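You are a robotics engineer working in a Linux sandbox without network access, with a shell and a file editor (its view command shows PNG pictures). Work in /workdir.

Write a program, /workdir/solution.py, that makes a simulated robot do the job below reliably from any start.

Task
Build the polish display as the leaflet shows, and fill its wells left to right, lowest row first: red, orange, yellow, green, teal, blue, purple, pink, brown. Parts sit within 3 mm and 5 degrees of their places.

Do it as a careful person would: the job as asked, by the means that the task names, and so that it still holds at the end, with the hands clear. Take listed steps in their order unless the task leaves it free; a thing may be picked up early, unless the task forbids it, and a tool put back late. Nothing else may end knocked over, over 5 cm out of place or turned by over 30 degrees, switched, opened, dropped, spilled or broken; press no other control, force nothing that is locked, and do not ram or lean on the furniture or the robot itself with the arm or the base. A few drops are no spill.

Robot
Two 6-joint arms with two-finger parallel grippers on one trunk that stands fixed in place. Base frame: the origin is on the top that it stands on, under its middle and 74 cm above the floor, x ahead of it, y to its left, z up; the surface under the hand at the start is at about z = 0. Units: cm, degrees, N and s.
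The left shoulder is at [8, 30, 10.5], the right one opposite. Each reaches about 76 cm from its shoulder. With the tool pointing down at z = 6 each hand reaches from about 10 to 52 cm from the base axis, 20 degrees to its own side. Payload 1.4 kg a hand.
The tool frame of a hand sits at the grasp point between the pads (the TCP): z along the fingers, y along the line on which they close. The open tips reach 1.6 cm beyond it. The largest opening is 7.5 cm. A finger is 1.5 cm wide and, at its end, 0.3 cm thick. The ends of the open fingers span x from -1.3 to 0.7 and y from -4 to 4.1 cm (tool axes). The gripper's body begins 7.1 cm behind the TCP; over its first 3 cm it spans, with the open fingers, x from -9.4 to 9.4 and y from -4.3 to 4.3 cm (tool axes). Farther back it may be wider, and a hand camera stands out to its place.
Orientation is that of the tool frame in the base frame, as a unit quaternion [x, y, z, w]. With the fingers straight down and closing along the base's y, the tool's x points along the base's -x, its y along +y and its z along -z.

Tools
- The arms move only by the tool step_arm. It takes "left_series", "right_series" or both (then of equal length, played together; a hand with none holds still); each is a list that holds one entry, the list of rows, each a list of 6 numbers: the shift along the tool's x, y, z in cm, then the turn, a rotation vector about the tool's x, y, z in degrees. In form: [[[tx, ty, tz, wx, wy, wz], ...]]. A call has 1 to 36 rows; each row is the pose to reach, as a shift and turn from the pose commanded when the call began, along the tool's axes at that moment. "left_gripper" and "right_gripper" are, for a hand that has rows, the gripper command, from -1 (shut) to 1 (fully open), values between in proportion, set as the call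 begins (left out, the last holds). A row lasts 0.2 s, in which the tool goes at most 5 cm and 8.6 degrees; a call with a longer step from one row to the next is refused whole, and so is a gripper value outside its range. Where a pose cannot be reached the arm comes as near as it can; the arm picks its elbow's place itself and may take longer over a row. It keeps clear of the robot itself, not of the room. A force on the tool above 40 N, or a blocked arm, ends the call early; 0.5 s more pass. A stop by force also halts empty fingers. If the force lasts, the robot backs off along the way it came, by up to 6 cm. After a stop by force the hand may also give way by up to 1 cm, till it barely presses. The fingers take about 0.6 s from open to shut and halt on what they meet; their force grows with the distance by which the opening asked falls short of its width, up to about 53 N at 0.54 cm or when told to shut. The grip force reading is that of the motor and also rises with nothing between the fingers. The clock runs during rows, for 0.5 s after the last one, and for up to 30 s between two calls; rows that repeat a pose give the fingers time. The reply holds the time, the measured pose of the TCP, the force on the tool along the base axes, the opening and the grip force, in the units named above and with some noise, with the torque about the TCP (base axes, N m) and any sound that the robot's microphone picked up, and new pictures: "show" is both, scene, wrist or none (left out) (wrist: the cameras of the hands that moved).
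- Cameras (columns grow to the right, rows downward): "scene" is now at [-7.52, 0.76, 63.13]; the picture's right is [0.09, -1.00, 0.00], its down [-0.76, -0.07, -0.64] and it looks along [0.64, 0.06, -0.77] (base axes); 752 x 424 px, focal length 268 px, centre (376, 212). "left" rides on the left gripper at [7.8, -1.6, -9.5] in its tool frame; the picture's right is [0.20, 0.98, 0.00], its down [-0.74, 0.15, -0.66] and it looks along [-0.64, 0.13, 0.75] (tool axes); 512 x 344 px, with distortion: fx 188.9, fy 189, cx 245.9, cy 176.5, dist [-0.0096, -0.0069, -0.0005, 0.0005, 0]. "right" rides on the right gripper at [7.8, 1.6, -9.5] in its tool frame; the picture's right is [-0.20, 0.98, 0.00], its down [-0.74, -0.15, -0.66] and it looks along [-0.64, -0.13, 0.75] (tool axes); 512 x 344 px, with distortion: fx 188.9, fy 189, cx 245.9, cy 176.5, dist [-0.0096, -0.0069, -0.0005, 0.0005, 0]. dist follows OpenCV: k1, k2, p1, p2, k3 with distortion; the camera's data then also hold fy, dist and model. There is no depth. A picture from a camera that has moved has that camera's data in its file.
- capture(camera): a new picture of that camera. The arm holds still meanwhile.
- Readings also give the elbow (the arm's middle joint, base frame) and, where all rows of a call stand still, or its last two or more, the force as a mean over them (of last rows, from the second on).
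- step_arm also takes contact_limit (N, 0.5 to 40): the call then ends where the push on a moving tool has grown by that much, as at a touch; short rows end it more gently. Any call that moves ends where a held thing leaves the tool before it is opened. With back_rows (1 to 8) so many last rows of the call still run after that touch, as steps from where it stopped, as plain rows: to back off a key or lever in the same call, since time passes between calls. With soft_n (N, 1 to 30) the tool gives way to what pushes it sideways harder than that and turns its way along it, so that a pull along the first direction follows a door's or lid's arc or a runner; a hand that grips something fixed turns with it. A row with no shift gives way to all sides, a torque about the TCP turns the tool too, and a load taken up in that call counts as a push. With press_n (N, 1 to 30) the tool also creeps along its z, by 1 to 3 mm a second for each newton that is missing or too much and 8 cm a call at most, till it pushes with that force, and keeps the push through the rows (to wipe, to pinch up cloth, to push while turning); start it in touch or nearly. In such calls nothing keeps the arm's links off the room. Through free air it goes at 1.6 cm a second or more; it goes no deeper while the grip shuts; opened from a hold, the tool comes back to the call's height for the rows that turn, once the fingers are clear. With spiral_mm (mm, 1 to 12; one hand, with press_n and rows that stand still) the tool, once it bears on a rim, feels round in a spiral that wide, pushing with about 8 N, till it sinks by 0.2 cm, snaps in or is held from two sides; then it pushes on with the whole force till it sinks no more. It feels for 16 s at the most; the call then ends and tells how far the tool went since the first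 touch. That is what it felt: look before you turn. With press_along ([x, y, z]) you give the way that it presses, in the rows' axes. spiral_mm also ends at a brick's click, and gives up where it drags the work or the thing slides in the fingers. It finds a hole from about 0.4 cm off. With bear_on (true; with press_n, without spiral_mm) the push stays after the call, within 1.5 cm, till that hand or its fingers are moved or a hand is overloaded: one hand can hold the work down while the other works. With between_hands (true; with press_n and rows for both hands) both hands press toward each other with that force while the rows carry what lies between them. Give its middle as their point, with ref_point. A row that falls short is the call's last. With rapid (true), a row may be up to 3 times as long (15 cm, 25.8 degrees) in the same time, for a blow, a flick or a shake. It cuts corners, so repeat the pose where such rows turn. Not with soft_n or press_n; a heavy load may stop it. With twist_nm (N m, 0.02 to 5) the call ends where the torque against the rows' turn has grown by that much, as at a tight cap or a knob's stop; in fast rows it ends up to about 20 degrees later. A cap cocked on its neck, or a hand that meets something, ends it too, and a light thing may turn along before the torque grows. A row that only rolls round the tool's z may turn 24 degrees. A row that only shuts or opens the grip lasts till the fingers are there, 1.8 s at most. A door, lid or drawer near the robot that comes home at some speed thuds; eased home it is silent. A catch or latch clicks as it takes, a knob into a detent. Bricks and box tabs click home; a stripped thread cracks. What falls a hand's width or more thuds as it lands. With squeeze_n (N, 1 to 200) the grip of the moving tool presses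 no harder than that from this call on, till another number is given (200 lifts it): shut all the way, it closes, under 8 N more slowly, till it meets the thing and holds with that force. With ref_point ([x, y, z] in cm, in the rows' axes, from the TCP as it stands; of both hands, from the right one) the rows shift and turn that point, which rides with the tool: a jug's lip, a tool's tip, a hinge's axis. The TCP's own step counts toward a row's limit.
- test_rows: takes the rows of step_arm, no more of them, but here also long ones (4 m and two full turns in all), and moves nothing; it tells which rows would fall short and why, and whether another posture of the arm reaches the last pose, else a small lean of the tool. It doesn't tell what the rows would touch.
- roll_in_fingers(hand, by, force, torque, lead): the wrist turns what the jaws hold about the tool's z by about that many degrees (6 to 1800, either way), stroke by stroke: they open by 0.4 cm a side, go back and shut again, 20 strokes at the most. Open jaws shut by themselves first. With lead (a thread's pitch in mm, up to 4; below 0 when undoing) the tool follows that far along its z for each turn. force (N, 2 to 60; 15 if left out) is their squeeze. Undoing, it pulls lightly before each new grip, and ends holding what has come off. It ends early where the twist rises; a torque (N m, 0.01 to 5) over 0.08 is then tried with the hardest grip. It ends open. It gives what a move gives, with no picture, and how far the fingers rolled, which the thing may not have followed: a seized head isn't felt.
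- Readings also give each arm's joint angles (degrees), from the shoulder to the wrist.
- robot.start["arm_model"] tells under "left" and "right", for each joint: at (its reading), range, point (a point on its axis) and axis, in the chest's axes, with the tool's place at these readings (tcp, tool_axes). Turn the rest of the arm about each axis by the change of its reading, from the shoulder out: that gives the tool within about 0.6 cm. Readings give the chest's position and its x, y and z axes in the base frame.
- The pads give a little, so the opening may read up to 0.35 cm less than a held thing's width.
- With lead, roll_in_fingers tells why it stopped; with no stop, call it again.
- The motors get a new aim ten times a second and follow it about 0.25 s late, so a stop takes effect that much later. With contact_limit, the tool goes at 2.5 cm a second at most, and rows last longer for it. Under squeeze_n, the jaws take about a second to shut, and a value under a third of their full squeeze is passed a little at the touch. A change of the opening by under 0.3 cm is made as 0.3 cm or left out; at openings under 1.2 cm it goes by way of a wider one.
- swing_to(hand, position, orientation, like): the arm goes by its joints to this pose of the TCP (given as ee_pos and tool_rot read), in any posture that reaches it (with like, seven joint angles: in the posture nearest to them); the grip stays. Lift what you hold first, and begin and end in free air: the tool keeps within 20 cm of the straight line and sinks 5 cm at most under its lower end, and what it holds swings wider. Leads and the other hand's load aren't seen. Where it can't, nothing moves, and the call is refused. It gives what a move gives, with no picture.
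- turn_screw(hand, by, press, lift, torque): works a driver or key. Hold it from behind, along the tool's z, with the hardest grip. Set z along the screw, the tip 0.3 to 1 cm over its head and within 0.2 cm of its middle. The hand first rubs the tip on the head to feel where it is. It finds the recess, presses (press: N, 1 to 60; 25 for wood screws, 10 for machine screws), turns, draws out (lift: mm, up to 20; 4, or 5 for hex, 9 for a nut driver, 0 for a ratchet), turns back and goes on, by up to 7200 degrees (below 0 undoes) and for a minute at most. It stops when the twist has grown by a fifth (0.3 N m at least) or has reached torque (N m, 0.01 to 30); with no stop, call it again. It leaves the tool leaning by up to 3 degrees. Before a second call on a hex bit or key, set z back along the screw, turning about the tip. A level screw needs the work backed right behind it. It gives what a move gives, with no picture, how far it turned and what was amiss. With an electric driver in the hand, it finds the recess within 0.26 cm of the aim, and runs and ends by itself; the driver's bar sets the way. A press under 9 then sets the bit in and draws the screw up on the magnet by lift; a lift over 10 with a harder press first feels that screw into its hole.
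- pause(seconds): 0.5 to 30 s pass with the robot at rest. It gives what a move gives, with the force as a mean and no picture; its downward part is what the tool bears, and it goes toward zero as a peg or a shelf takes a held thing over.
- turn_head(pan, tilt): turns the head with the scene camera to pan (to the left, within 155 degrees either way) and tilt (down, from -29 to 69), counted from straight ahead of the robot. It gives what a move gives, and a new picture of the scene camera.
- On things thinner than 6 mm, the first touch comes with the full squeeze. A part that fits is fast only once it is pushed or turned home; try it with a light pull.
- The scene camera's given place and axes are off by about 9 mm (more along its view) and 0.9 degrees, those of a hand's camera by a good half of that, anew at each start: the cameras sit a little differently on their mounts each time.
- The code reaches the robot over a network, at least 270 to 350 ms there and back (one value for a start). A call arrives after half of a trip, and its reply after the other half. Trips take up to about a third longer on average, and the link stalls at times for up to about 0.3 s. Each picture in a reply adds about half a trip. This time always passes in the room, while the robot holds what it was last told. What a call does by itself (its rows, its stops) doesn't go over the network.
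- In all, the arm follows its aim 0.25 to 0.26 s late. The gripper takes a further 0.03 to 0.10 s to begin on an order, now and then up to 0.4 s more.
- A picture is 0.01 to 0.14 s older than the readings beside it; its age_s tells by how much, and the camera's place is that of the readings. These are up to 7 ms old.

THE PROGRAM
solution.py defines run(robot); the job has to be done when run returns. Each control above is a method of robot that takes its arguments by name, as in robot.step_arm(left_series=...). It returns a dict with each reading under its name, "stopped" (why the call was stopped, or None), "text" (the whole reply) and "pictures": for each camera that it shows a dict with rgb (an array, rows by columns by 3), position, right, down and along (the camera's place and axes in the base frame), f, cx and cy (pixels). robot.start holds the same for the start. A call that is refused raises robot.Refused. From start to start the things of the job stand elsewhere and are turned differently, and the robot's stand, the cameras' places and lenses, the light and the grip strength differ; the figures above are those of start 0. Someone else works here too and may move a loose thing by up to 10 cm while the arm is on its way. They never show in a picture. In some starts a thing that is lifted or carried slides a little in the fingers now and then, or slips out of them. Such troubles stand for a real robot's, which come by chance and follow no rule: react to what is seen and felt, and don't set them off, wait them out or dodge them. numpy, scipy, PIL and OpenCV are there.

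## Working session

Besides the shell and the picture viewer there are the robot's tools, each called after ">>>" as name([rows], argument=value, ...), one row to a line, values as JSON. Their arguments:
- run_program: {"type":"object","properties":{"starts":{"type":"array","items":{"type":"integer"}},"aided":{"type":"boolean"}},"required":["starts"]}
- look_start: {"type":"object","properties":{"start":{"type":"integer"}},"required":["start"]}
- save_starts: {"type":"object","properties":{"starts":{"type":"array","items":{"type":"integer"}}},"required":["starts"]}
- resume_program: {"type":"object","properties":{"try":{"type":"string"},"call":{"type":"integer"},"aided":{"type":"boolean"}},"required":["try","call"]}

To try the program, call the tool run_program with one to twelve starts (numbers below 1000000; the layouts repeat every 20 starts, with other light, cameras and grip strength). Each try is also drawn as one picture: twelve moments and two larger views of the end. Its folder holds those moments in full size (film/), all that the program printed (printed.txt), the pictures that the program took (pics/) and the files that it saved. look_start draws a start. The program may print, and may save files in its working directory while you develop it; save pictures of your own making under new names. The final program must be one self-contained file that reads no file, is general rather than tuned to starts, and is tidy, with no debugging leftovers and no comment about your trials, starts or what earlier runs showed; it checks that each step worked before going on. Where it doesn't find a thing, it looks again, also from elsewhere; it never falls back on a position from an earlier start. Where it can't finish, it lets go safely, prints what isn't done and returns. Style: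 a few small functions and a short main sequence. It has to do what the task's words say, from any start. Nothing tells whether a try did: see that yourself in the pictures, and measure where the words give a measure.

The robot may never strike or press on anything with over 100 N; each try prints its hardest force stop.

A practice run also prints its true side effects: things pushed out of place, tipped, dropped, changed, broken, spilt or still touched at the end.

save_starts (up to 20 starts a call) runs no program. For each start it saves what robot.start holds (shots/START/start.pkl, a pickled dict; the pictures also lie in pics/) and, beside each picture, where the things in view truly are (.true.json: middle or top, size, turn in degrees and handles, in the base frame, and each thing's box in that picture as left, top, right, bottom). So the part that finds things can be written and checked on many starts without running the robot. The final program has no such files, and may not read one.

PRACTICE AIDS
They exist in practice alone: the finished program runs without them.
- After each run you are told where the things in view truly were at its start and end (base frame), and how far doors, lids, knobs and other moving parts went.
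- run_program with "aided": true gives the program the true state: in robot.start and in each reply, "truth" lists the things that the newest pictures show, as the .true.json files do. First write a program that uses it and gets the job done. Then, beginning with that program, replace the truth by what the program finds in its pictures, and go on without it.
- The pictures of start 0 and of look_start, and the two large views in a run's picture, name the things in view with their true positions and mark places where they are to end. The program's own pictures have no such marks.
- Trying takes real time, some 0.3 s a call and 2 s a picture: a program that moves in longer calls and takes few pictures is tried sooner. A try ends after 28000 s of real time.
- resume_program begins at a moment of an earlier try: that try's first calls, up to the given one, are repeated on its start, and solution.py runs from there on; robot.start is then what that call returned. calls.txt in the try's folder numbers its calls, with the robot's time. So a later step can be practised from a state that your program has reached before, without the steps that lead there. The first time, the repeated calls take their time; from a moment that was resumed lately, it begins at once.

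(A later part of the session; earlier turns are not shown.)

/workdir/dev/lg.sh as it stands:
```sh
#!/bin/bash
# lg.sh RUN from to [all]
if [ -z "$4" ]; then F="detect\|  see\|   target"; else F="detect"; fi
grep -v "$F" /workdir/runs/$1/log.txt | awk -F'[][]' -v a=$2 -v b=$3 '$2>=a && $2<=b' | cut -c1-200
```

>>> run_program(starts=[120,125,129,130], aided=true)

```text
start 120: the program ran to its end; ended at 1291 s after 446 calls; force stops 0; side effects: none; picture: runs/053_start120/film.png
truly, at the start (base frame, cm): marble display foot middle [34.3, 9.0, 0.9], turned -90.0 degrees; stepped side panel middle [30.6, 47.5, 11.0], turned -94.0 degrees; stepped side panel middle [30.3, 42.1, 11.0], turned -94.0 degrees; white display shelf middle [29.3, 27.0, 1.6], turned -4.0 degrees; square red gel bottle middle [37.3, -24.2, 4.0], turned -90.0 degrees; square orange gel bottle middle [30.6, -31.0, 4.0], turned -173.0 degrees; square yellow gel bottle middle [49.8, -25.0, 4.0], turned 151.0 degrees; white display shelf middle [37.3, -10.0, 1.6], turned 0.0 degrees; square green gel bottle middle [39.4, -30.3, 4.0], turned -123.0 degrees; square teal gel bottle middle [16.5, -13.1, 3.2], turned -173.0 degrees; square blue gel bottle middle [42.5, -24.2, 4.0], turned -90.0 degrees; white display shelf middle [39.1, -17.8, 1.6], turned 2.0 degrees; square purple gel bottle middle [53.3, -38.4, 1.3], turned -118.0 degrees; square pink gel bottle middle [32.1, -24.2, 4.0], turned -90.0 degrees; square brown gel bottle middle [24.7, -20.2, 4.0], turned 47.0 degrees; gold front rail middle [29.7, 32.5, 1.7], turned -4.0 degrees
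truly, at the end (base frame, cm): marble display foot middle [34.3, 9.0, 0.9], turned -90.0 degrees; stepped side panel middle [34.3, 0.2, 10.6], turned -90.0 degrees; stepped side panel middle [34.3, 17.8, 10.6], turned -90.0 degrees; white display shelf middle [39.5, 9.0, 11.8], turned -90.0 degrees; square red gel bottle middle [29.5, 14.2, 7.8], turned 0.0 degrees; square orange gel bottle middle [29.4, 9.0, 7.8], turned -90.0 degrees; square yellow gel bottle middle [29.4, 3.8, 7.8], turned -89.0 degrees; white display shelf middle [34.4, 9.0, 8.3], turned 90.0 degrees; square green gel bottle middle [34.4, 14.2, 11.3], turned 0.0 degrees; square teal gel bottle middle [34.4, 9.0, 11.3], turned -89.0 degrees; square blue gel bottle middle [34.4, 3.8, 11.3], turned 0.0 degrees; white display shelf middle [29.4, 9.0, 4.8], turned 90.0 degrees; square purple gel bottle middle [39.5, 14.2, 14.8], turned 90.0 degrees; square pink gel bottle middle [39.5, 9.0, 14.8], turned 0.0 degrees; square brown gel bottle middle [39.5, 3.8, 14.8], turned 91.0 degrees; gold front rail middle [25.9, 9.0, 3.5], turned -90.0 degrees
[446] The display is built and filled.
[446] seated 16 misses 0 clock 1290.8 real 814 MB 429

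start 125: the program ran to its end; ended at 1505 s after 519 calls; force stops 0; side effects: none; picture: runs/053_start125/film.png
truly, at the start (base frame, cm): marble display foot middle [35.3, 1.4, 0.9], turned -88.0 degrees; stepped side panel middle [35.7, 45.6, 11.0], turned -87.0 degrees; stepped side panel middle [35.9, 40.2, 11.0], turned -87.0 degrees; white display shelf middle [28.9, 25.6, 1.6], turned -178.0 degrees; square red gel bottle middle [36.9, -29.4, 4.0], turned -87.0 degrees; square orange gel bottle middle [32.0, -35.8, 4.0], turned -87.0 degrees; square yellow gel bottle middle [54.8, -29.5, 1.3], turned -97.0 degrees; white display shelf middle [36.3, -15.2, 1.6], turned 3.0 degrees; square green gel bottle middle [47.7, -42.7, 1.3], turned 178.0 degrees; square teal gel bottle middle [15.9, -20.3, 3.2], turned 164.0 degrees; square blue gel bottle middle [44.7, -29.9, 4.0], turned -103.0 degrees; white display shelf middle [36.6, -22.4, 1.6], turned 3.0 degrees; square purple gel bottle middle [37.2, -35.6, 4.0], turned -87.0 degrees; square pink gel bottle middle [31.7, -29.6, 4.0], turned -87.0 degrees; square brown gel bottle middle [17.9, -33.1, 3.2], turned -118.0 degrees; gold front rail middle [36.4, 30.6, 1.7], turned 3.0 degrees
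truly, at the end (base frame, cm): marble display foot middle [35.3, 1.4, 0.9], turned -88.0 degrees; stepped side panel middle [35.6, -7.4, 10.6], turned -88.0 degrees; stepped side panel middle [35.0, 10.2, 10.6], turned -88.0 degrees; white display shelf middle [40.4, 1.5, 11.8], turned 92.0 degrees; square red gel bottle middle [30.2, 6.4, 7.8], turned 2.0 degrees; square orange gel bottle middle [30.4, 1.2, 7.8], turned 4.0 degrees; square yellow gel bottle middle [30.6, -4.0, 7.8], turned -87.0 degrees; white display shelf middle [35.4, 1.4, 8.3], turned 92.0 degrees; square green gel bottle middle [35.2, 6.5, 11.3], turned 2.0 degrees; square teal gel bottle middle [35.4, 1.3, 11.3], turned -87.0 degrees; square blue gel bottle middle [35.6, -3.9, 11.3], turned -87.0 degrees; white display shelf middle [30.4, 1.2, 4.8], turned 92.0 degrees; square purple gel bottle middle [40.2, 6.7, 14.8], turned 2.0 degrees; square pink gel bottle middle [40.4, 1.6, 14.8], turned 2.0 degrees; square brown gel bottle middle [40.6, -3.7, 14.8], turned -178.0 degrees; gold front rail middle [26.9, 1.1, 3.5], turned -88.0 degrees
[100] Trying again: that grip no longer fits the shelf.
[404] Trying again: that grip no longer fits the brown bottle.
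[436] Trying again: the brown bottle was not in the fingers as expected.
[502] Trying again: the header did not go in.
[519] The display is built and filled.
[519] seated 16 misses 4 clock 1505.2 real 939 MB 437

start 129: the program ran to its end; ended at 1333 s after 462 calls; force stops 0; side effects: none; picture: runs/053_start129/film.png
truly, at the start (base frame, cm): marble display foot middle [37.5, 15.7, 0.9], turned -90.0 degrees; stepped side panel middle [33.7, 53.1, 11.0], turned -86.0 degrees; stepped side panel middle [34.1, 47.7, 11.0], turned -86.0 degrees; white display shelf middle [35.2, 32.6, 1.6], turned 4.0 degrees; square red gel bottle middle [54.8, -11.4, 1.3], turned -75.0 degrees; square orange gel bottle middle [32.1, -25.4, 4.0], turned -90.0 degrees; square yellow gel bottle middle [48.9, -27.6, 4.0], turned 72.0 degrees; white display shelf middle [37.3, -5.0, 1.6], turned 0.0 degrees; square green gel bottle middle [42.5, -25.4, 4.0], turned -90.0 degrees; square teal gel bottle middle [12.9, -18.0, 3.2], turned 156.0 degrees; square blue gel bottle middle [42.5, -19.2, 4.0], turned -90.0 degrees; white display shelf middle [37.3, -12.2, 1.6], turned 0.0 degrees; square purple gel bottle middle [37.3, -25.4, 4.0], turned -90.0 degrees; square pink gel bottle middle [32.1, -19.2, 4.0], turned -90.0 degrees; square brown gel bottle middle [15.3, -11.3, 3.2], turned -85.0 degrees; gold front rail middle [34.8, 38.1, 1.7], turned 4.0 degrees
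truly, at the end (base frame, cm): marble display foot middle [37.5, 15.7, 0.9], turned -90.0 degrees; stepped side panel middle [37.5, 6.9, 10.6], turned -90.0 degrees; stepped side panel middle [37.6, 24.5, 10.6], turned -90.0 degrees; white display shelf middle [42.6, 15.6, 11.8], turned -90.0 degrees; square red gel bottle middle [32.7, 20.9, 7.8], turned 0.0 degrees; square orange gel bottle middle [32.6, 15.7, 7.8], turned 0.0 degrees; square yellow gel bottle middle [32.6, 10.5, 7.8], turned 180.0 degrees; white display shelf middle [37.6, 15.7, 8.3], turned -90.0 degrees; square green gel bottle middle [37.7, 20.9, 11.3], turned 0.0 degrees; square teal gel bottle middle [37.6, 15.7, 11.3], turned -90.0 degrees; square blue gel bottle middle [37.6, 10.5, 11.3], turned -90.0 degrees; white display shelf middle [32.6, 15.7, 4.8], turned 90.0 degrees; square purple gel bottle middle [42.7, 20.8, 14.8], turned 1.0 degrees; square pink gel bottle middle [42.7, 15.6, 14.8], turned -1.0 degrees; square brown gel bottle middle [42.6, 10.4, 14.8], turned -1.0 degrees; gold front rail middle [29.1, 15.7, 3.5], turned -90.0 degrees
[462] The display is built and filled.
[462] seated 16 misses 0 clock 1332.9 real 826 MB 436

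start 130: the program ran to its end; ended at 1510 s after 493 calls; force stops 0; side effects: none; picture: runs/053_start130/film.png
truly, at the start (base frame, cm): marble display foot middle [37.9, 22.7, 0.9], turned -80.0 degrees; stepped side panel middle [36.7, 63.3, 11.0], turned -91.0 degrees; stepped side panel middle [36.7, 57.9, 11.0], turned -91.0 degrees; white display shelf middle [36.5, 42.7, 1.6], turned -1.0 degrees; square red gel bottle middle [41.5, -9.9, 4.0], turned -134.0 degrees; square orange gel bottle middle [32.1, -15.4, 4.0], turned -90.0 degrees; square yellow gel bottle middle [49.9, -22.8, 1.3], turned 12.0 degrees; white display shelf middle [37.3, 5.0, 1.6], turned 0.0 degrees; square green gel bottle middle [55.4, -11.2, 1.2], turned -45.0 degrees; square teal gel bottle middle [16.6, 0.2, 3.2], turned -148.0 degrees; square blue gel bottle middle [39.0, -17.6, 4.0], turned -106.0 degrees; white display shelf middle [37.3, -2.2, 1.6], turned 0.0 degrees; square purple gel bottle middle [44.3, -18.1, 4.0], turned 140.0 degrees; square pink gel bottle middle [32.1, -9.2, 4.0], turned -90.0 degrees; square brown gel bottle middle [7.1, -7.2, 3.2], turned 58.0 degrees; gold front rail middle [29.6, 47.8, 1.7], turned -5.0 degrees
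truly, at the end (base frame, cm): marble display foot middle [37.9, 22.7, 0.9], turned -80.0 degrees; stepped side panel middle [39.4, 14.0, 10.6], turned -80.0 degrees; stepped side panel middle [36.5, 31.3, 10.6], turned -80.0 degrees; white display shelf middle [43.0, 23.5, 11.8], turned -80.0 degrees; square red gel bottle middle [32.3, 27.0, 7.8], turned -79.0 degrees; square orange gel bottle middle [33.1, 21.8, 7.8], turned 9.0 degrees; square yellow gel bottle middle [34.0, 16.7, 7.8], turned 100.0 degrees; white display shelf middle [38.1, 22.7, 8.3], turned -80.0 degrees; square green gel bottle middle [37.2, 27.8, 11.3], turned -80.0 degrees; square teal gel bottle middle [38.1, 22.6, 11.3], turned -80.0 degrees; square blue gel bottle middle [39.0, 17.5, 11.3], turned 10.0 degrees; white display shelf middle [33.1, 21.8, 4.8], turned -80.0 degrees; square purple gel bottle middle [42.1, 28.6, 14.8], turned -170.0 degrees; square pink gel bottle middle [43.0, 23.5, 14.8], turned 10.0 degrees; square brown gel bottle middle [43.8, 18.4, 14.8], turned -170.0 degrees; gold front rail middle [29.6, 21.2, 3.5], turned -81.0 degrees
[493] The display is built and filled.
[493] seated 16 misses 0 clock 1510.1 real 940 MB 454
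```

```bash
cd /workdir; dev/lg.sh 053_start125 385 520 | cut -c1-200 | head -70
```

```text
[395]   -> misfit [0.15 0.15 3.79] [ 0.1   0.09  0.04 -3.79 -1.81 90.28] T[40.4, 1.7, 14.8] y2 t1 d[ 0.16  0.01 -0.05] t3 0s
[398]   -> misfit [0.04 0.01 0.06] [ 0.01  0.02  0.   -0.06  0.    0.  ] T[40.4, 1.6, 14.8] y2 t0 d[ 0.28 -0.02 -0.07] t0 0s
[398]   -> confirm OK 1s
[398]   -> plan_pick right c1.4/30@(-0.4,0.0,5.5) 1s
[398] close_in right brown bottle c1.4/30@(-0.4,0.0,5.5)
[404]   !! close_in that grip no longer fits the brown bottle
[404] Trying again: that grip no longer fits the brown bottle.
[404]   -> plan_pick right 2.6/30@(0.0,-0.3,3.0) 1s
[404] close_in right brown bottle 2.6/30@(0.0,-0.3,3.0)
[413]   -> close_in w 2.50 err [0.02 0.02 0.07 0.24 0.08 0.36] T[17.9, -33.1, 3.2] y-118 t0 d[0.24 0.09 0.07] t0 8s
[414] insert right brown bottle
[428] put_down right
[436]   !! insert the brown bottle was not in the fingers as expected
[436] Trying again: the brown bottle was not in the fingers as expected.
[436] search
[442]   -> plan_pick right 2.6/30@(0.0,-0.6,3.4) 1s
[442] close_in right brown bottle 2.6/30@(0.0,-0.6,3.4)
[452]   -> close_in w 2.50 err [ 0.04 -0.    0.01  0.29 -0.03  0.25] T[17.8, 1.2, 3.2] y-120 t0 d[ 0.18  0.11 -0.04] t0 10s
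[453] insert right brown bottle
[464]   -> misfit [ 0.41 -0.19  1.73] [  0.36   0.02  -0.23  -1.34  -1.38 -89.89] T[40.6, -3.6, 14.8] y-178 t1 d[ 0.53  0.1  -0.31] t1 0s
[467]   -> misfit [ 0.02 -0.01  0.08] [ 0.    0.01 -0.02 -0.07  0.    0.01] T[40.5, -3.6, 14.8] y-178 t0 d[ 0.28 -0.02 -0.1 ] t0 0s
[467]   -> confirm OK 1s
[467]   -> plan_pick left 1.6/30@(-0.0,-4.7,2.3) 0s
[467] close_in left header 1.6/30@(-0.0,-4.7,2.3)
[474]   -> close_in w 1.56 err [ 0.04  0.08 -0.1   0.06  0.17 -0.06] - 6s
[475] hand_over left [-55. -19.  17. -37.  -7. -54.]
[478] close_in right header 1.6/75@(0.0,-8.8,2.1)
[485]   -> close_in w 1.56 err [ 0.04  0.01  0.02  0.1   0.17 -0.31] - 11s
[487] insert right header
[500]   -> misfit [0.21 1.01 3.89] [-0.06  0.14  0.34  3.84 -0.29  0.57] - 0s
[502]   !! insert the header did not go in
[502] Trying again: the header did not go in.
[502] insert right header
[514]   -> misfit [0.19 0.29 0.96] [-0.04  0.07  0.17  0.67 -0.52  0.46] - 0s
[517]   -> misfit [0.04 0.09 0.15] [ 0.03  0.02  0.06 -0.11  0.02  0.1 ] - 0s
[517]   -> confirm OK 1s
[519] The display is built and filled.
[519] seated 16 misses 4 clock 1505.2 real 939 MB 437
```

>>> run_program(starts=[131,132,133,134], aided=true)

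```text
start 131: the program ran to its end; ended at 1379 s after 485 calls; force stops 0; side effects: none; picture: runs/054_start131/film.png
truly, at the start (base frame, cm): marble display foot middle [36.6, 14.2, 0.9], turned -88.0 degrees; stepped side panel middle [37.3, 54.0, 11.0], turned -90.0 degrees; stepped side panel middle [37.3, 48.6, 11.0], turned -90.0 degrees; white display shelf middle [29.1, 32.6, 1.6], turned -13.0 degrees; square red gel bottle middle [35.9, -18.2, 4.0], turned -93.0 degrees; square orange gel bottle middle [30.3, -24.1, 4.0], turned -93.0 degrees; square yellow gel bottle middle [47.4, -29.3, 3.2], turned 90.0 degrees; white display shelf middle [36.8, -4.1, 1.6], turned -3.0 degrees; square green gel bottle middle [55.6, -13.9, 1.3], turned 93.0 degrees; square teal gel bottle middle [29.6, -31.1, 3.2], turned 27.0 degrees; square blue gel bottle middle [46.2, -22.6, 4.0], turned -164.0 degrees; white display shelf middle [36.3, -11.2, 1.6], turned -3.0 degrees; square purple gel bottle middle [35.5, -24.4, 4.0], turned -93.0 degrees; square pink gel bottle middle [30.2, -16.7, 4.0], turned -160.0 degrees; square brown gel bottle middle [18.2, -13.9, 3.2], turned -163.0 degrees; gold front rail middle [37.3, 39.0, 1.7], turned 0.0 degrees
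truly, at the end (base frame, cm): marble display foot middle [36.7, 14.2, 0.9], turned -88.0 degrees; stepped side panel middle [37.0, 5.4, 10.6], turned -88.0 degrees; stepped side panel middle [36.4, 23.0, 10.6], turned -88.0 degrees; white display shelf middle [41.8, 14.4, 11.8], turned -88.0 degrees; square red gel bottle middle [31.6, 19.2, 7.8], turned 3.0 degrees; square orange gel bottle middle [31.8, 14.0, 7.8], turned 2.0 degrees; square yellow gel bottle middle [31.9, 8.8, 7.8], turned -177.0 degrees; white display shelf middle [36.8, 14.2, 8.3], turned -88.0 degrees; square green gel bottle middle [36.6, 19.4, 11.3], turned -179.0 degrees; square teal gel bottle middle [36.8, 14.2, 11.3], turned 91.0 degrees; square blue gel bottle middle [36.9, 9.0, 11.3], turned -88.0 degrees; white display shelf middle [31.8, 14.0, 4.8], turned 92.0 degrees; square purple gel bottle middle [41.6, 19.5, 14.8], turned 2.0 degrees; square pink gel bottle middle [41.8, 14.3, 14.8], turned -88.0 degrees; square brown gel bottle middle [42.0, 9.2, 14.8], turned -88.0 degrees; gold front rail middle [28.3, 13.9, 3.5], turned -88.0 degrees
[34] Trying again: the side panel did not go in.
[67] Trying again: the side panel did not go in.
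[485] The display is built and filled.
[485] seated 16 misses 2 clock 1379.0 real 884 MB 439

start 132: the program ran to its end; ended at 1416 s after 507 calls; force stops 0; side effects: none; picture: runs/054_start132/film.png
truly, at the start (base frame, cm): marble display foot middle [31.1, 8.1, 0.9], turned -89.0 degrees; stepped side panel middle [30.5, 48.8, 11.0], turned -99.0 degrees; stepped side panel middle [29.7, 43.4, 11.0], turned -99.0 degrees; white display shelf middle [27.3, 28.4, 1.6], turned -9.0 degrees; square red gel bottle middle [32.3, -24.2, 4.0], turned -90.0 degrees; square orange gel bottle middle [27.8, -38.3, 1.2], turned -154.0 degrees; square yellow gel bottle middle [50.2, -17.7, 1.3], turned 64.0 degrees; white display shelf middle [32.3, -10.0, 1.6], turned 0.0 degrees; square green gel bottle middle [44.6, -27.2, 4.0], turned -12.0 degrees; square teal gel bottle middle [16.1, -13.6, 3.2], turned -44.0 degrees; square blue gel bottle middle [39.2, -23.2, 4.0], turned -33.0 degrees; white display shelf middle [32.3, -17.2, 1.6], turned 0.0 degrees; square purple gel bottle middle [46.9, -38.3, 1.2], turned -112.0 degrees; square pink gel bottle middle [27.1, -24.2, 4.0], turned -90.0 degrees; square brown gel bottle middle [14.8, -22.8, 1.2], turned 156.0 degrees; gold front rail middle [28.2, 34.0, 1.7], turned -9.0 degrees
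truly, at the end (base frame, cm): marble display foot middle [31.1, 8.1, 0.9], turned -89.0 degrees; stepped side panel middle [31.4, -0.7, 10.6], turned -89.0 degrees; stepped side panel middle [30.9, 16.9, 10.6], turned -89.0 degrees; white display shelf middle [36.3, 8.3, 11.8], turned -89.0 degrees; square red gel bottle middle [26.2, 13.2, 7.8], turned 1.0 degrees; square orange gel bottle middle [26.2, 8.0, 7.8], turned -88.0 degrees; square yellow gel bottle middle [26.4, 2.8, 7.8], turned 91.0 degrees; white display shelf middle [31.3, 8.1, 8.3], turned 91.0 degrees; square green gel bottle middle [31.1, 13.3, 11.3], turned 92.0 degrees; square teal gel bottle middle [31.3, 8.1, 11.3], turned 2.0 degrees; square blue gel bottle middle [31.4, 2.9, 11.3], turned 3.0 degrees; white display shelf middle [26.3, 8.0, 4.8], turned 91.0 degrees; square purple gel bottle middle [36.1, 13.4, 14.8], turned 2.0 degrees; square pink gel bottle middle [36.3, 8.2, 14.8], turned 2.0 degrees; square brown gel bottle middle [36.4, 3.1, 14.8], turned -88.0 degrees; gold front rail middle [22.7, 7.9, 3.5], turned -88.0 degrees
[63] Trying again: the side panel is stuck.
[321] Trying again: the fingers met something at the teal bottle.
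[507] The display is built and filled.
[507] seated 16 misses 2 clock 1416.0 real 872 MB 433

start 133: the program ran to its end; ended at 1532 s after 532 calls; force stops 0; side effects: none; picture: runs/054_start133/film.png
truly, at the start (base frame, cm): marble display foot middle [37.4, 13.4, 0.9], turned -96.0 degrees; stepped side panel middle [32.9, 54.5, 11.0], turned -84.0 degrees; stepped side panel middle [33.4, 49.1, 11.0], turned -84.0 degrees; white display shelf middle [34.9, 34.0, 1.6], turned 6.0 degrees; square red gel bottle middle [37.3, -19.2, 4.0], turned -90.0 degrees; square orange gel bottle middle [32.1, -25.4, 4.0], turned -90.0 degrees; square yellow gel bottle middle [56.4, -19.9, 1.3], turned -167.0 degrees; white display shelf middle [37.3, -5.0, 1.6], turned 0.0 degrees; square green gel bottle middle [48.7, -32.8, 1.3], turned -178.0 degrees; square teal gel bottle middle [19.7, -8.3, 3.2], turned -8.0 degrees; square blue gel bottle middle [42.5, -19.2, 4.0], turned -90.0 degrees; white display shelf middle [37.3, -12.2, 1.6], turned 0.0 degrees; square purple gel bottle middle [39.9, -27.6, 4.0], turned -6.0 degrees; square pink gel bottle middle [32.1, -19.2, 4.0], turned -90.0 degrees; square brown gel bottle middle [19.1, -13.5, 3.2], turned 62.0 degrees; gold front rail middle [34.4, 39.5, 1.7], turned 6.0 degrees
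truly, at the end (base frame, cm): marble display foot middle [37.4, 13.4, 0.9], turned -96.0 degrees; stepped side panel middle [36.5, 4.7, 10.6], turned -96.0 degrees; stepped side panel middle [38.4, 22.2, 10.6], turned -96.0 degrees; white display shelf middle [42.5, 12.9, 11.8], turned -96.0 degrees; square red gel bottle middle [33.2, 19.1, 7.8], turned -6.0 degrees; square orange gel bottle middle [32.6, 14.0, 7.8], turned -5.0 degrees; square yellow gel bottle middle [32.0, 8.8, 7.8], turned 84.0 degrees; white display shelf middle [37.5, 13.4, 8.3], turned 84.0 degrees; square green gel bottle middle [38.1, 18.6, 11.3], turned -6.0 degrees; square teal gel bottle middle [37.5, 13.4, 11.3], turned 84.0 degrees; square blue gel bottle middle [37.0, 8.2, 11.3], turned -7.0 degrees; white display shelf middle [32.6, 14.0, 4.8], turned 84.0 degrees; square purple gel bottle middle [43.1, 18.1, 14.8], turned 84.0 degrees; square pink gel bottle middle [42.6, 12.8, 14.8], turned -6.0 degrees; square brown gel bottle middle [42.0, 7.7, 14.8], turned 84.0 degrees; gold front rail middle [29.0, 14.3, 3.5], turned -96.0 degrees
[73] Trying again: the side panel is stuck.
[149] Trying again: that grip no longer fits the shelf.
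[203] Trying again: the rail did not go in.
[422] Trying again: the purple bottle did not go in.
[532] The display is built and filled.
[532] seated 16 misses 4 clock 1532.0 real 980 MB 448

start 134: the program ran to its end; ended at 1590 s after 522 calls; force stops 0; side effects: none; picture: runs/054_start134/film.png
truly, at the start (base frame, cm): marble display foot middle [36.0, 12.4, 0.9], turned -87.0 degrees; stepped side panel middle [35.3, 53.1, 11.0], turned -89.0 degrees; stepped side panel middle [35.5, 47.7, 11.0], turned -89.0 degrees; white display shelf middle [35.8, 32.5, 1.6], turned 1.0 degrees; square red gel bottle middle [37.3, -19.2, 4.0], turned -90.0 degrees; square orange gel bottle middle [35.8, -26.4, 4.0], turned -146.0 degrees; square yellow gel bottle middle [47.7, -19.2, 4.0], turned -90.0 degrees; white display shelf middle [37.3, -5.0, 1.6], turned 0.0 degrees; square green gel bottle middle [42.5, -25.4, 4.0], turned -90.0 degrees; square teal gel bottle middle [14.7, -21.6, 3.2], turned -162.0 degrees; square blue gel bottle middle [49.9, -27.2, 4.0], turned -45.0 degrees; white display shelf middle [37.3, -12.2, 1.6], turned 0.0 degrees; square purple gel bottle middle [56.7, -12.8, 1.3], turned -113.0 degrees; square pink gel bottle middle [23.7, -31.4, 1.3], turned 79.0 degrees; square brown gel bottle middle [20.5, -22.4, 3.2], turned 37.0 degrees; gold front rail middle [35.7, 38.1, 1.7], turned 1.0 degrees
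truly, at the end (base frame, cm): marble display foot middle [36.0, 12.4, 0.9], turned -87.0 degrees; stepped side panel middle [36.4, 3.6, 10.6], turned -87.0 degrees; stepped side panel middle [35.6, 21.2, 10.6], turned -87.0 degrees; white display shelf middle [41.2, 12.6, 11.8], turned -87.0 degrees; square red gel bottle middle [30.9, 17.4, 7.8], turned 3.0 degrees; square orange gel bottle middle [31.2, 12.2, 7.8], turned -87.0 degrees; square yellow gel bottle middle [31.4, 7.0, 7.8], turned 3.0 degrees; white display shelf middle [36.1, 12.4, 8.3], turned 92.0 degrees; square green gel bottle middle [35.9, 17.6, 11.3], turned 3.0 degrees; square teal gel bottle middle [36.2, 12.4, 11.3], turned -87.0 degrees; square blue gel bottle middle [36.4, 7.2, 11.3], turned 3.0 degrees; white display shelf middle [31.1, 12.2, 4.8], turned 93.0 degrees; square purple gel bottle middle [40.9, 17.8, 14.8], turned 3.0 degrees; square pink gel bottle middle [41.2, 12.7, 14.8], turned 3.0 degrees; square brown gel bottle middle [41.4, 7.4, 14.8], turned 93.0 degrees; gold front rail middle [27.6, 12.0, 3.5], turned -87.0 degrees
[142] Trying again: the shelf slipped out of the fingers.
[247] Trying again: no free way for the left arm.
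[391] Trying again: the purple bottle is not where it was.
[522] The display is built and filled.
[522] seated 16 misses 3 clock 1589.9 real 1012 MB 501
```

```bash
cd /workdir; dev/lg.sh 054_start132 45 80 all | cut -c1-230 | head -40; echo; dev/lg.sh 054_start133 60 90 | cut -c1-230 | head -20; echo; dev/lg.sh 054_start131 15 85 | cut -c1-200 | head -30; echo; dev/lg.sh 054_start134 235 260 | cut -c1-200 | head
```

```text
[46]   see left side 0.99 head 0.96 side 0.83
[46]    target side panel [  0.79 136.  ] T[30.5, 48.8, 11.0] y-99 t0 d[-0.41  0.37 -0.04] t0
[48]   see left head 0.87 side 0.66 side 0.68 side 0.71 side 0.52 side 0.52
[48]    target side panel [  0.63 130.  ] T[30.5, 48.8, 11.0] y-99 t0 d[-0.43  0.37 -0.04] t0
[49]   -> close_in w 0.74 err [-0.05  0.03  0.03 -0.31 -0.08 -0.12] T[30.5, 48.7, 11.0] y-99 t0 d[-0.43  0.47 -0.04] t0 7s
[50] insert left side panel
[56]   see left side 0.89 foot 0.84 side 0.47 side 0.40 side 0.39 side 0.43 side 0.43
[56]   see right side 0.78 foot 0.82 side 0.75 side 0.71 side 0.71 side 0.70 side 0.74
[56]    target side panel [  0.63 278.  ] T[32.0, 0.4, 15.4] y-89 t7 d[-0.24  0.4   0.09] t7
[58]   see left side 0.86 foot 0.82 side 0.51 side 0.51 side 0.50 side 0.49 side 0.48
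[58]   see right side 0.75 foot 0.82 side 0.81 side 0.84 side 0.84 side 0.83 side 0.82
[58]    target side panel [  0.68 275.  ] T[31.8, 0.1, 14.0] y-89 t7 d[-0.26  0.39  0.12] t7
[60]   see left side 0.86 foot 0.79 side 0.56 side 0.63 side 0.62 side 0.63 side 0.63
[60]   see right side 0.73 foot 0.81 side 0.79 side 0.81 side 0.81 side 0.83 side 0.83
[60]    target side panel [  0.68 274.  ] T[31.7, 0.2, 13.7] y-89 t7 d[-0.23  0.4   0.14] t7
[62]   see left side 0.89 foot 0.78 side 0.52 side 0.61 side 0.61 side 0.59 side 0.61
[62]   see right side 0.91 foot 0.64 side 0.86 side 0.92 side 0.92 side 0.92 side 0.89
[62]    target side panel [  0.63 147.  ] T[33.2, -0.9, 11.9] y-88 t1 d[-0.28  0.46 -0.03] t0
[62]   -> misfit [1.79 1.34 1.23] [ 1.72 -0.32  1.32 -0.67 -0.06  1.03] T[33.2, -0.9, 11.9] y-88 t1 d[-0.28  0.46 -0.03] t0 0s
[63]   !! insert the side panel is stuck
[63] Trying again: the side panel is stuck.
[63] insert left side panel
[66]   see left side 0.87 foot 0.92 side 0.38 side 0.35 side 0.41 side 0.37 side 0.38
[66]   see right side 0.77 foot 0.81 side 0.80 side 0.82 side 0.82 side 0.80 side 0.83
[66]    target side panel [  0.61 247.  ] T[31.5, 0.2, 15.1] y-89 t8 d[-0.21  0.46  0.15] t8
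[68]   see left side 0.88 foot 0.91 side 0.57
[68]   see right side 0.66 foot 0.79 side 0.90
[68]    target side panel [  0.74 243.  ] T[31.6, 0.1, 13.7] y-89 t8 d[-0.18  0.44  0.13] t8
[70]   see left side 0.85 foot 0.85 side 0.61 side 0.58 side 0.59 side 0.61 side 0.62
[70]   see right side 0.89 foot 0.67 side 0.87 side 0.87 side 0.89 side 0.90 side 0.89
[70]    target side panel [  0.68 133.  ] T[31.4, -0.8, 10.6] y-89 t1 d[-0.05  0.52  0.16] t1
[70]   -> misfit [0.19 0.41 1.55] [-0.07 -0.04  0.21 -0.32  1.27  0.82] T[31.4, -0.8, 10.6] y-89 t1 d[-0.05  0.52  0.16] t1 0s
[73]   see left side 0.93 foot 0.61 side 0.84 side 0.85 side 0.85 side 0.84 side 0.83
[73]   see right side 0.91 foot 0.74 side 0.87 side 0.83 side 0.83 side 0.85 side 0.85
[73]    target side panel [  0.84 360.  ] T[31.4, -0.7, 10.6] y-89 t0 d[-0.15  0.46 -0.02] t0
[73]   -> misfit [0.04 0.06 0.21] [ 0.02  0.02  0.03 -0.11  0.16 -0.07] T[31.4, -0.7, 10.6] y-89 t0 d[-0.15  0.46 -0.02] t0 0s
[73]   -> confirm OK 1s
[73]   -> plan_pick right 4.2/15@(-0.0,0.3,2.1) 0s
[73] close_in right shelf 4.2/15@(-0.0,0.3,2.1)
[77]   see right side 0.78 foot 0.86 shel 1.00 red 0.80 blue 0.68 pink 0.66 shel 0.98

[60]   -> close_in w 0.76 err [-0.07  0.02  0.08 -0.08  0.03 -0.19] T[32.9, 54.4, 11.0] y-84 t0 d[ 0.13 -0.09  0.07] t0 10s
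[61] insert left side panel
[72]   -> misfit [2.03 1.35 1.  ] [ 2.   -0.31  1.25 -0.7  -0.6   0.38] T[38.3, 4.3, 11.9] y-96 t1 d[-0.13 -0.23 -0.12] t0 0s
[73]   !! insert the side panel is stuck
[73] Trying again: the side panel is stuck.
[73] insert left side panel
[82]   -> misfit [0.15 0.02 0.79] [ 0.05  0.06 -0.04  0.45  0.41  0.5 ] T[36.4, 4.6, 10.6] y-96 t1 d[ 0.01 -0.16 -0.1 ] t0 0s
[85]   -> misfit [0.02 0.05 0.2 ] [ 0.02  0.    0.03 -0.17  0.1   0.02] T[36.5, 4.7, 10.6] y-96 t0 d[-0.17 -0.19 -0.02] t0 0s
[85]   -> confirm OK 1s
[85]   -> plan_pick right 4.2/30@(-0.0,0.6,1.9) 0s
[85] close_in right shelf 4.2/30@(-0.0,0.6,1.9)

[15]   -> plan_pick left 0.8/45@(3.6,0.0,6.3) 0s
[15] close_in left side panel 0.8/45@(3.6,0.0,6.3)
[24]   -> close_in w 0.74 err [-0.07 -0.04  0.07  0.11  0.12 -0.39] T[37.3, 48.6, 11.0] y-90 t0 d[ 0.34 -0.34 -0.26] t0 8s
[25] insert left side panel
[32] STOP stopped in row 27 (left hand): the force on the tool changed by as much as was asked; the 
[33]   -> misfit [0.18 2.28 3.8 ] [0.05 0.17 1.68 0.61 3.75 0.04] T[37.1, 22.9, 12.2] y-88 t4 d[-0.02 -0.4  -0.01] t3 0s
[34]   !! insert the side panel did not go in
[34] Trying again: the side panel did not go in.
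[34] insert left side panel
[41]   -> misfit [ 0.23 -0.    0.75] [ 0.07  0.16 -0.03  0.65 -0.13  0.35] T[36.4, 22.9, 10.6] y-88 t1 d[ 0.01 -0.45 -0.09] t0 0s
[44]   -> misfit [0.04 0.   0.12] [ 0.03  0.01 -0.   -0.04 -0.01 -0.12] T[36.4, 23.0, 10.6] y-88 t0 d[-0.02 -0.57 -0.06] t0 0s
[44]   -> confirm OK 1s
[44]   -> plan_pick left 0.8/45@(3.6,0.0,6.3) 0s
[44] close_in left side panel 0.8/45@(3.6,0.0,6.3)
[55]   -> close_in w 0.74 err [-0.12  0.03 -0.03  0.15 -0.02  0.09] T[37.3, 54.0, 11.0] y-90 t0 d[ 0.44 -0.33 -0.17] t0 7s
[56] insert left side panel
[65] STOP stopped in row 29 (left hand): the force on the tool changed by as much as was asked; the 
[66]   -> misfit [0.44 1.13 1.54] [ 0.29  0.25  1.1   1.46 -0.15 -0.46] T[37.5, 5.4, 12.1] y-89 t4 d[-0.54 -0.72 -0.47] t1 0s
[67]   !! insert the side panel did not go in
[67] Trying again: the side panel did not go in.
[67] insert left side panel
[77]   -> misfit [ 0.3  -0.07  1.24] [ 0.22  0.18 -0.21  0.89 -0.85  0.16] T[37.0, 5.3, 10.6] y-88 t1 d[-0.26 -0.58 -0.28] t1 0s
[80]   -> misfit [0.01 0.04 0.16] [ 0.    0.    0.01 -0.09  0.14  0.01] T[37.0, 5.4, 10.6] y-88 t0 d[-0.31 -0.68 -0.05] t0 0s
[80]   -> confirm OK 1s
[80]   -> plan_pick right 4.2/15@(-0.0,0.3,2.1) 0s
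[80] close_in right shelf 4.2/15@(-0.0,0.3,2.1)

[239]   -> close_in w 2.52 err [ 0.    0.09 -0.02  0.16 -0.17 -0.06] T[37.3, -19.1, 4.0] y-90 t0 d[-0.5  -1.71 -0.1 ] t0 9s
[240] insert right red bottle
[247]   !! insert no free way for the left arm
[247] Trying again: no free way for the left arm.
[247] insert right red bottle
[258]   -> misfit [ 0.16 -0.14  0.65] [  0.09   0.14  -0.15  -1.02   0.12 179.98] T[30.9, 17.5, 7.8] y3 t1 d[ 0.7  -1.33 -0.17] t0 0s
```

```bash
cd /workdir; cat dev/src/50_robot.py
```

```text
# ---------------------------------------------------------------- the robot and what it sees

UNCHARTED = {PANELS: box((24, 60), (-70, 80), (0, 21)), BOTTLES: box((17, 60), (-70, 80), (0, 6))}  # where unfound ones may stand
SEEN = .45  # the share of a thing's edges that must be found
# The sudden moves that a thing may make, each with a swing about y: in the fingers, and on the table for the foot and a loose thing.
SLIDES = [(spread((.3, .15, .3), (1, 3, 1)), 0)] + [(spread((.9, .03, .9), (.5, 10, .5)), swing) for swing in (0, 28, -28)]
PUSHES = {False: [(spread((.7, .7, .02), (0, 0, 2.5)), 0)], True: [(spread(.5, (2, 2, 4)), 0), (spread((1.8, 1.8, .1), (0, 0, 10)), 0)]}


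def moved_edges(edges, T):
    return np.c_[apply(T, edges[:, :3]), edges[:, 3:6] @ T[:3, :3].T, edges[:, 6:9] @ T[:3, :3].T, edges[:, 9:]]


class Trouble(Exception):
    """A step that didn't work."""


class Arm(Hand):
    def __init__(self, world, name, side):
        super().__init__(world.ground, side)
        self.world, self.name, self.held, self.grip = world, name, None, None
        self.mount = Frame(self, CAMERA_MOUNT[side], spread(.38, .4))
        self.camera = Frame(self.mount, np.eye(4), spread(0, 0))
        self.read(world.robot.start)
        self.command, self.free_moves, self.pressing, self.aligned = self.reading, 1, False, False

    def read(self, reply):
        self.take(pose(Rotation.from_quat(reply[self.name + '_tool_rot']).as_matrix(), reply[self.name + '_ee_pos']))
        self.opening = reply[self.name + '_width']
        if self.held and self.opening < self.grip['width'] - .55:
            thing = self.release()
            self.world.lose(thing)
            thing.hint[2] = 2
            thing.reset(self.world.ground, NOWHERE, spread(0, 0))

    def bodies(self, frames, opening):
        return hand_bodies(frames[6], opening, self.side) + [(body, frames[k]) for k, body in LINK_BODIES.items()]

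    def solids(self, joints=None, opening=None):
        return np.vstack([body.planes @ inv(T) for body, T in self.bodies(self.frames(joints), opening or self.opening)])

    def blinds(self, joints, margin):
        """The solids of the arm that can get in its own camera's way."""
        return grown(np.delete(self.solids(joints), CAMERA_SOLIDS, 0), margin)

    def hold(self, thing, grip):
        """Notes that the pads have shut on a thing."""
        thing.attach(self)
        self.held, self.grip = thing, grip.copy()
        self.align(spread((.05, .4, .05), (4, .7, 4) if grip['flat'] else 2.5))

    def align(self, deviations):
        """Notes that the held thing may have moved by so much, but lies midway between the pads and lined up with them."""
        self.held.loosen(deviations, self.pose())
        self.filter.tie(self, self.held, self.grip['pose'], np.diag(spread((9, .05, 9), (.5, 90, .5) if self.grip['flat'] else 90) ** 2))

    def release(self):
        thing, self.held = self.held, None
        if thing.parent is self:
            thing.attach(self.world.ground)
        return thing

    def step(self, readings, pressing, options):
        """One call of step_arm through poses as the motors read them; tells whether it got through."""
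        rows, held = [(to_step(inv(self.command) @ T) / spread(1, 1)).tolist() for T in readings], self.held
        reply = self.world.take(self.world.robot.step_arm(**{self.name + '_series': [rows]}, **options))
        through = not reply['stopped'] and apart(readings[-1], self.reading)[0] < 1.5
        if pressing or self.pressing:
            # An arm that presses on something bends by more than its motors tell.
            self.shake(np.zeros(6), 4 if pressing else 1)
        moved, self.command, self.pressing = readings[-1] is not self.command, readings[-1], pressing
        if not through:
            self.command, self.free_moves = self.reading, 0
        elif moved and not pressing:
            # The tool comes to rest a little off its command, and differently each time.
            self.free_moves += 1
            miss = to_step(inv(self.command) @ self.reading)
            self.command = self.command @ to_pose(miss * max(.2, 1 / self.free_moves, 1 - .2 / max(norm(miss[:3]), .2)))
        if held and not self.held:
            raise Trouble(f'the {held.name} slipped out of the fingers')
        return through

    def play(self, joints, pressing=False, **options):
        """Takes the arm through true joint angles; tells whether it got through."""
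        keys = [self.command, *self.readings_at(joints)]
        readings = [T for pair in zip(keys, keys[1:]) for T in between(*pair, 4.5, 8)]
        return all(self.step(readings[first:first + 36], pressing, options) for first in range(0, len(readings), 36))

    def follow(self, tools, **options):
        """Takes the tool through true poses."""
        return self.play(self.solve(np.array(tools)), **options)

    def move(self, tool, **options):
        """Takes the tool straight to a true pose."""
        return self.follow(between(self.pose(), tool), **options)

    def gripper(self, opening):
        return {self.name + '_gripper': float(np.clip(2 * opening / FULL_OPENING - 1, -1, 1))}

    def set_opening(self, opening):
        self.step([self.command] * 2, self.pressing, self.gripper(opening))


class World:
    def __init__(self, robot):
        self.robot, self.filter, self.things, self.surveying, self.stale = robot, Filter(), [], False, True
        self.ground, self.neck = Known(self.filter), Known(self.filter)
        self.furniture = [planes(corners(POLE))]
        self.head = Frame(self.neck, np.eye(4), spread((.5, .5, .8), .6))
        self.left, self.right = self.arms = Arm(self, 'left', 1), Arm(self, 'right', -1)
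        self.take(robot.start)

    def add(self, name, kind, *tones):
        self.things.append(Thing(self.ground, name, kind, tones))
        return self.things[-1]

    def found(self):
        return [thing for thing in self.things if thing.found]

    def lose(self, thing):
        thing.found, thing.tumbled, thing.hint, self.stale = False, True, thing.middle(), True

    def take(self, reply):
        """Takes in the readings and pictures of a reply."""
        self.pictures = {}
        for arm in self.arms:
            if arm.name + '_ee_pos' in reply:
                arm.read(reply)
        for arm in self.arms:
            if arm.name in reply['pictures']:
                arm.camera.reset(arm.mount, np.eye(4), spread(.02, .07))
                solids = np.vstack([arm.blinds(None, .1), grown(self.other(arm).solids(), .4)])
                self.pictures[arm] = arm.lens = Picture(reply['pictures'][arm.name], arm.camera, solids)
        if 'scene' in reply['pictures']:
            data = reply['pictures']['scene']
            self.neck.place = pose(Rotation.from_matrix(np.c_[data['right'], data['down'], data['along']]).as_matrix(), data['position'])
            self.pictures[self.head] = Picture(data, self.head, grown(np.vstack([arm.solids() for arm in self.arms]), 1))
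        return reply

    def other(self, arm):
        return self.right if arm is self.left else self.left

    def solids(self, without=(), floor=TRAY_TOP):
        """The table, the furniture and the things that no hand holds."""
        skip = (*without, *(arm.held for arm in self.arms))
        table = planes(corners(box(400, 400, (-30, floor))))
        walls = [planes(corners(wall) + self.foot.middle()) for wall in WALLS if self.foot.found]
        unfound = {thing.kind for thing in self.things if not thing.found and self.surveying and self.foot.found}
        zones = [planes(corners(zone)) for kind, zone in UNCHARTED.items() if kind in unfound]
        return np.vstack([[table] + walls + zones + self.furniture] + [thing.solids() for thing in self.things if thing not in skip])

    def fit(self, picture, frame, edges, tones, least=SEEN):
        """Finds edges that ride on a frame in the picture and corrects the estimate; gives the share found."""
        if len(edges) < 15:
            return 0
        guess, derivative, covariance = self.filter.relation(frame, picture.camera)
        share, information, vector = EdgeFit(picture, edges, tones, guess, covariance).best()
        if share > least:
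            # However many edges there are, shading leaves a bias of some tenths of a pixel, and more where many are missing.
            middle = edges[:, :3].mean(0)
            bias = norm(apply(guess, middle)) * (.2 + 2.5 * max(0, .8 - share)) / picture.focal[0]
            lever = adjoint(shift(*middle))
            floor = lever @ np.diag(spread(bias, bias / norm(edges[:, :3].std(0)) / DEG) ** 2) @ lever.T
            soften = inv(np.eye(6) + information @ floor)
            self.filter.correct(derivative, soften @ information, soften @ vector)
        return share

    def edges_in_view(self, picture, thing):
        T, camera = thing.pose(), picture.camera.pose()
        edges = seen_edges(thing.shape, apply(inv(T), camera[:3, 3]))
        edges = edges[picture.contains(apply(inv(camera) @ T, edges[:, :3]))]
        others = [grown(other.solids(), .1 if other.parent is self.ground else -.05) for other in self.found() if other is not thing]
        return edges[~hidden(camera[:3, 3], apply(T, edges[:, :3]), np.vstack(others + [picture.robot()]))] if len(edges) else edges

    def views(self, things):
        """Each thing's edges in each of the newest pictures, those that show most clearly first."""
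        views = [(picture, thing, self.edges_in_view(picture, thing)) for picture in self.pictures.values() for thing in things]
        return sorted((view for view in views if len(view[2]) >= 15), key=lambda view: -len(view[2]) * (.2 if view[1] is self.foot else 1))

    def match(self, things):
        """Fits things to the newest pictures; gives the share of their edges that were found, and how many should show."""
        views = self.views(things)
        count = sum(len(edges) for _, _, edges in views)
        return sum(self.fit(picture, thing, edges, thing.tones) * len(edges) for picture, thing, edges in views) / (count + 8), count

    def clashes(self, thing):
        """Whether a thing is taken to be where another of its kind is: a found one, or a missing bottle by its colour."""
        points, pictures = apply(thing.pose(), thing.shape.balls[:, :3]), [view[0] for view in self.views([thing])]
        shown = thing.kind is BOTTLES and pictures and bottle_colour(pictures, thing.pose())
        return any((distances(points, other.solids()).min(0) < .3).mean() > .2 if other.found else other.tones[0] == shown
                   for other in self.things if other.kind is thing.kind and other is not thing)

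    def track(self, thing, riders=(), good=.7):
        """Like match(), for a thing that may have been pushed aside, with what rides on it, or have slid in the fingers."""
        before = self.filter.save()
        (share, count), best = self.match([thing, *riders]), self.filter.save()
        needed, shown = max(share + .1, .4 + .6 * share, .5), .8 * count
        axes, jumps = (thing.parent.pose(), SLIDES) if thing.parent in self.arms else (shift(*thing.middle()), PUSHES[thing.kind.loose])
        for jump, swing in jumps:
            if share >= (SEEN if swing else good) or count < 30:
                break
            self.filter.restore(before)
            thing.local = turn(Y, swing) @ thing.local
            swung = self.filter.save()
            fits = [EdgeFit(picture, moved_edges(edges, inv(thing.pose()) @ part.pose()), part.tones, inv(picture.camera.pose()) @ thing.pose(), None)
                    for picture, part, edges in self.views([thing, *riders])]
            for step in likely_steps(fits, thing.doubt(jump, axes))[:2] if fits else ():
                self.filter.restore(swung)
                thing.loosen(np.minimum(jump, spread(.3, 3)), axes)
                thing.nudge(step)
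                moved = self.match([thing, *riders])
                if moved[0] * min(1, moved[1] / shown) > needed and not self.clashes(thing):
                    (share, count), best, needed = moved, self.filter.save(), moved[0]
        self.filter.restore(best)
        return share, count

    def observe(self, target=None, good=.7):
        """Fits the display, a target and its neighbours to the newest pictures, or with no target all things."""
        if self.foot.found:
            self.track(self.foot, [part for part in self.display()[1:] if part is not target], .55)
        for thing in self.found():
            is_near = not target or target.parent is self.ground and norm(thing.middle() - target.middle()) < 15
            if is_near and thing.kind.loose and thing.seat is None and thing is not target:
                share, count = self.track(thing, good=.5)
                if share < .2 and count > 60 and thing.parent is self.ground:
                    self.lose(thing)
        return target and self.track(target, good=good)

    def look(self, arms, target=None, good=.7):
        """Takes pictures with the hands' cameras, once the arms have come to rest, and observes."""
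        self.take(self.robot.step_arm(**{arm.name + '_series': [[[0.] * 6] * 2] for arm in arms}, show='wrist'))
        return self.observe(target, good)

    def display(self):
        """The foot and the parts on it, but for the bottles."""
        return [self.foot] + [thing for thing in self.things if thing.seat is not None and thing.kind is not BOTTLES]

    def calibrate(self, arm):
        """Finds how the hand's camera sits, from the open fingers in its newest picture."""
        return self.fit(self.pictures[arm], arm, finger_edges(arm.opening), ('black',), .8)
```

```bash
cd /workdir; python3 dev/calls.py 054_start132 60 66 | cut -c1-400; python3 dev/calls.py 054_start133 70 75 | cut -c1-400; cat dev/calls.py; grep -n "def lift" -A14 dev/src/6*.py
```

```text
60 step_arm {'show': 'wrist'} left 2rows last [0. 0. 0. 0. 0. 0.] pos [34.83 -1.1  10.27] F [ 0.1 -1.9 -1.1] w 0.74 j [ 54.  10.   0. 106.  31. 119.  54.] | right 2rows last [0. 0. 0. 0. 0. 0.] pos [ 21.14 -14.44  12.99] F [0.2 0.2 0.9] w 7.50 j [ 54. -50.   0. 143.  39. 106.  21.] 
61 step_arm {'contact_limit': 25} left 34rows last [ 2.42  0.35  2.66 -4.72 -4.24  4.78] pos [36.25 -1.76  8.16] F [-0.9  4.3  6.6] w 0.74 j [ 57.  15.   0. 107.  23. 130.  52.] 
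62 step_arm {'show': 'wrist'} left 2rows last [0. 0. 0. 0. 0. 0.] pos [36.25 -1.76  8.17] F [0.4 3.2 8.2] w 0.74 j [ 57.  15.   0. 107.  23. 130.  52.] | right 2rows last [0. 0. 0. 0. 0. 0.] pos [ 21.14 -14.44  12.98] F [ 1.3 -0.1 -0.1] w 7.50 j [ 54. -50.   0. 143.  39. 106.  21.] 
63 step_arm {} left 5rows last [-3.06 -0.53 -2.53 -0.   -0.11  0.02] pos [35.27 -1.54 10.57] F [ 0.7  0.5 -3.1] w 0.74 j [ 57.  14.   0. 101.  34. 126.  53.] 
64 step_arm {} left 2rows last [-0.51  0.44 -1.16  4.86 -0.5  -5.41] pos [34.67 -0.97 11.61] F [ 3.  -5.2  0.5] w 0.74 j [ 56.   7.   0. 108.  29. 123.  54.] 
65 step_arm {} right 2rows last [ 0.13  0.    0.04  0.04 -0.    0.02] pos [ 21.1  -14.44  12.96] F [ 2.3 -0.7  1.4] w 7.50 j [ 54. -50.   0. 143.  39. 106.  21.] 
66 step_arm {'show': 'wrist'} left 2rows last [0. 0. 0. 0. 0. 0.] pos [34.67 -0.96 11.59] F [ 0.3 -2.5 -1.9] w 0.74 j [ 56.   7.   0. 108.  29. 123.  54.] | right 2rows last [0. 0. 0. 0. 0. 0.] pos [ 21.1  -14.44  12.96] F [ 1.1 -0.1  0.9] w 7.50 j [ 54. -50.   0. 143.  39. 106.  21.] 
70 step_arm {'show': 'wrist'} left 2rows last [0. 0. 0. 0. 0. 0.] pos [40.8   4.56 10.49] F [ 3.  -1.8 -0.2] w 0.76 j [ 40.  11.   0. 104.  29. 106.  27.] | right 2rows last [0. 0. 0. 0. 0. 0.] pos [24.88 -8.09 15.69] F [1.5 0.7 0.8] w 7.50 j [ 52. -23.   0. 122.  43. 104.  37.] 
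71 step_arm {'contact_limit': 25} left 34rows last [ 2.21 -0.26  2.63 -5.51 -3.65  4.45] pos [42.24  3.31  8.65] F [ 4.1 -0.8 10.2] w 0.76 j [ 44.  13.   0. 108.  17. 116.  25.] 
72 step_arm {'show': 'wrist'} left 2rows last [0. 0. 0. 0. 0. 0.] pos [42.24  3.31  8.65] F [ 3.9 -0.6 10.1] w 0.76 j [ 44.  13.   0. 108.  17. 116.  25.] | right 2rows last [0. 0. 0. 0. 0. 0.] pos [24.88 -8.09 15.69] F [1.2 1.2 0. ] w 7.50 j [ 52. -23.   0. 122.  43. 104.  37.] 
73 step_arm {} left 5rows last [-2.99  0.09 -2.67  0.01 -0.01 -0.01] pos [41.11  3.92 11.07] F [ 0.7  0.3 -4.9] w 0.76 j [ 44.  12.   0. 101.  29. 115.  25.] 
74 step_arm {} left 2rows last [-0.19  0.56 -1.01  5.32 -0.62 -5.75] pos [40.55  4.51 11.97] F [ 2.5 -2.5 -3.2] w 0.76 j [ 41.   7.   0. 106.  26. 108.  27.] 
75 step_arm {} right 2rows last [-0.06  0.01  0.07 -0.17 -0.14 -0.14] pos [24.95 -8.05 15.59] F [ 0.1 -0.5  0.7] w 7.50 j [ 52. -23.   0. 122.  43. 104.  37.] 
import pickle,sys,numpy as np
np.set_printoptions(precision=2,suppress=True,linewidth=200)
f=open('/workdir/runs/%s/rec.pkl'%sys.argv[1],'rb'); a,b=int(sys.argv[2]),int(sys.argv[3]); n=-1
while n<b:
    name,k,r=pickle.load(f); n+=1
    if n>=a and r:
        out=[]
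        for s in ('left','right'):
            if s+'_series' in k:
                rows=np.array(k[s+'_series'][0]); out.append('%s %drows last %s pos %s F %s w %.2f j %s'%(s,len(rows),rows[-1],np.array(r[s+'_ee_pos']),np.array(r[s+'_wrist_force']),r[s+'_width'],np.array(r.get(s+'_joint angles',[])).round(0)))
        print(n,name,{a:b for a,b in k.items() if 'series' not in a},' | '.join(out),'STOP '+r['stopped'] if r['stopped'] else '')
        if len(sys.argv)>4: print('    ',r['text'][:int(sys.argv[4])].replace('\n',' / '))
dev/src/65_grips.py:20:def lift(arm, tools, heights=(2.6, 4)):
dev/src/65_grips.py-21-    """Poses above the tools; close to the arm's base they also lie farther out, away from the upper arm."""
dev/src/65_grips.py-22-    out = (tools - arm.stand.pose())[..., None, :3, 3] * (1, 1, 0)
dev/src/65_grips.py-23-    steps = np.array(heights)[:, None] * (Z + .5 * unit(out) * (norm(out, axis=-1, keepdims=True) < 12))
dev/src/65_grips.py-24-    return within_reach(arm, shift(*np.moveaxis(steps, -1, 0)) @ tools[..., None, :, :], 1)
dev/src/65_grips.py-25-
dev/src/65_grips.py-26-
dev/src/65_grips.py-27-def strain(arm, tools, openings, solids, least=.15, degrees=3.):
dev/src/65_grips.py-28-    """The cost of candidates, each a series of tool poses; infinite where one is out of reach or has too little room."""
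dev/src/65_grips.py-29-    joints = arm.solve(tools)
dev/src/65_grips.py-30-    openings, slack = np.broadcast_to(openings, joints.shape[:2]), arm.joint_room(joints).min(1)
dev/src/65_grips.py-31-    room = np.where(slack > degrees, 1.5, -9.)
dev/src/65_grips.py-32-    for k in range(tools.shape[1]):
dev/src/65_grips.py-33-        ok = room > least
dev/src/65_grips.py-34-        if ok.any():
```

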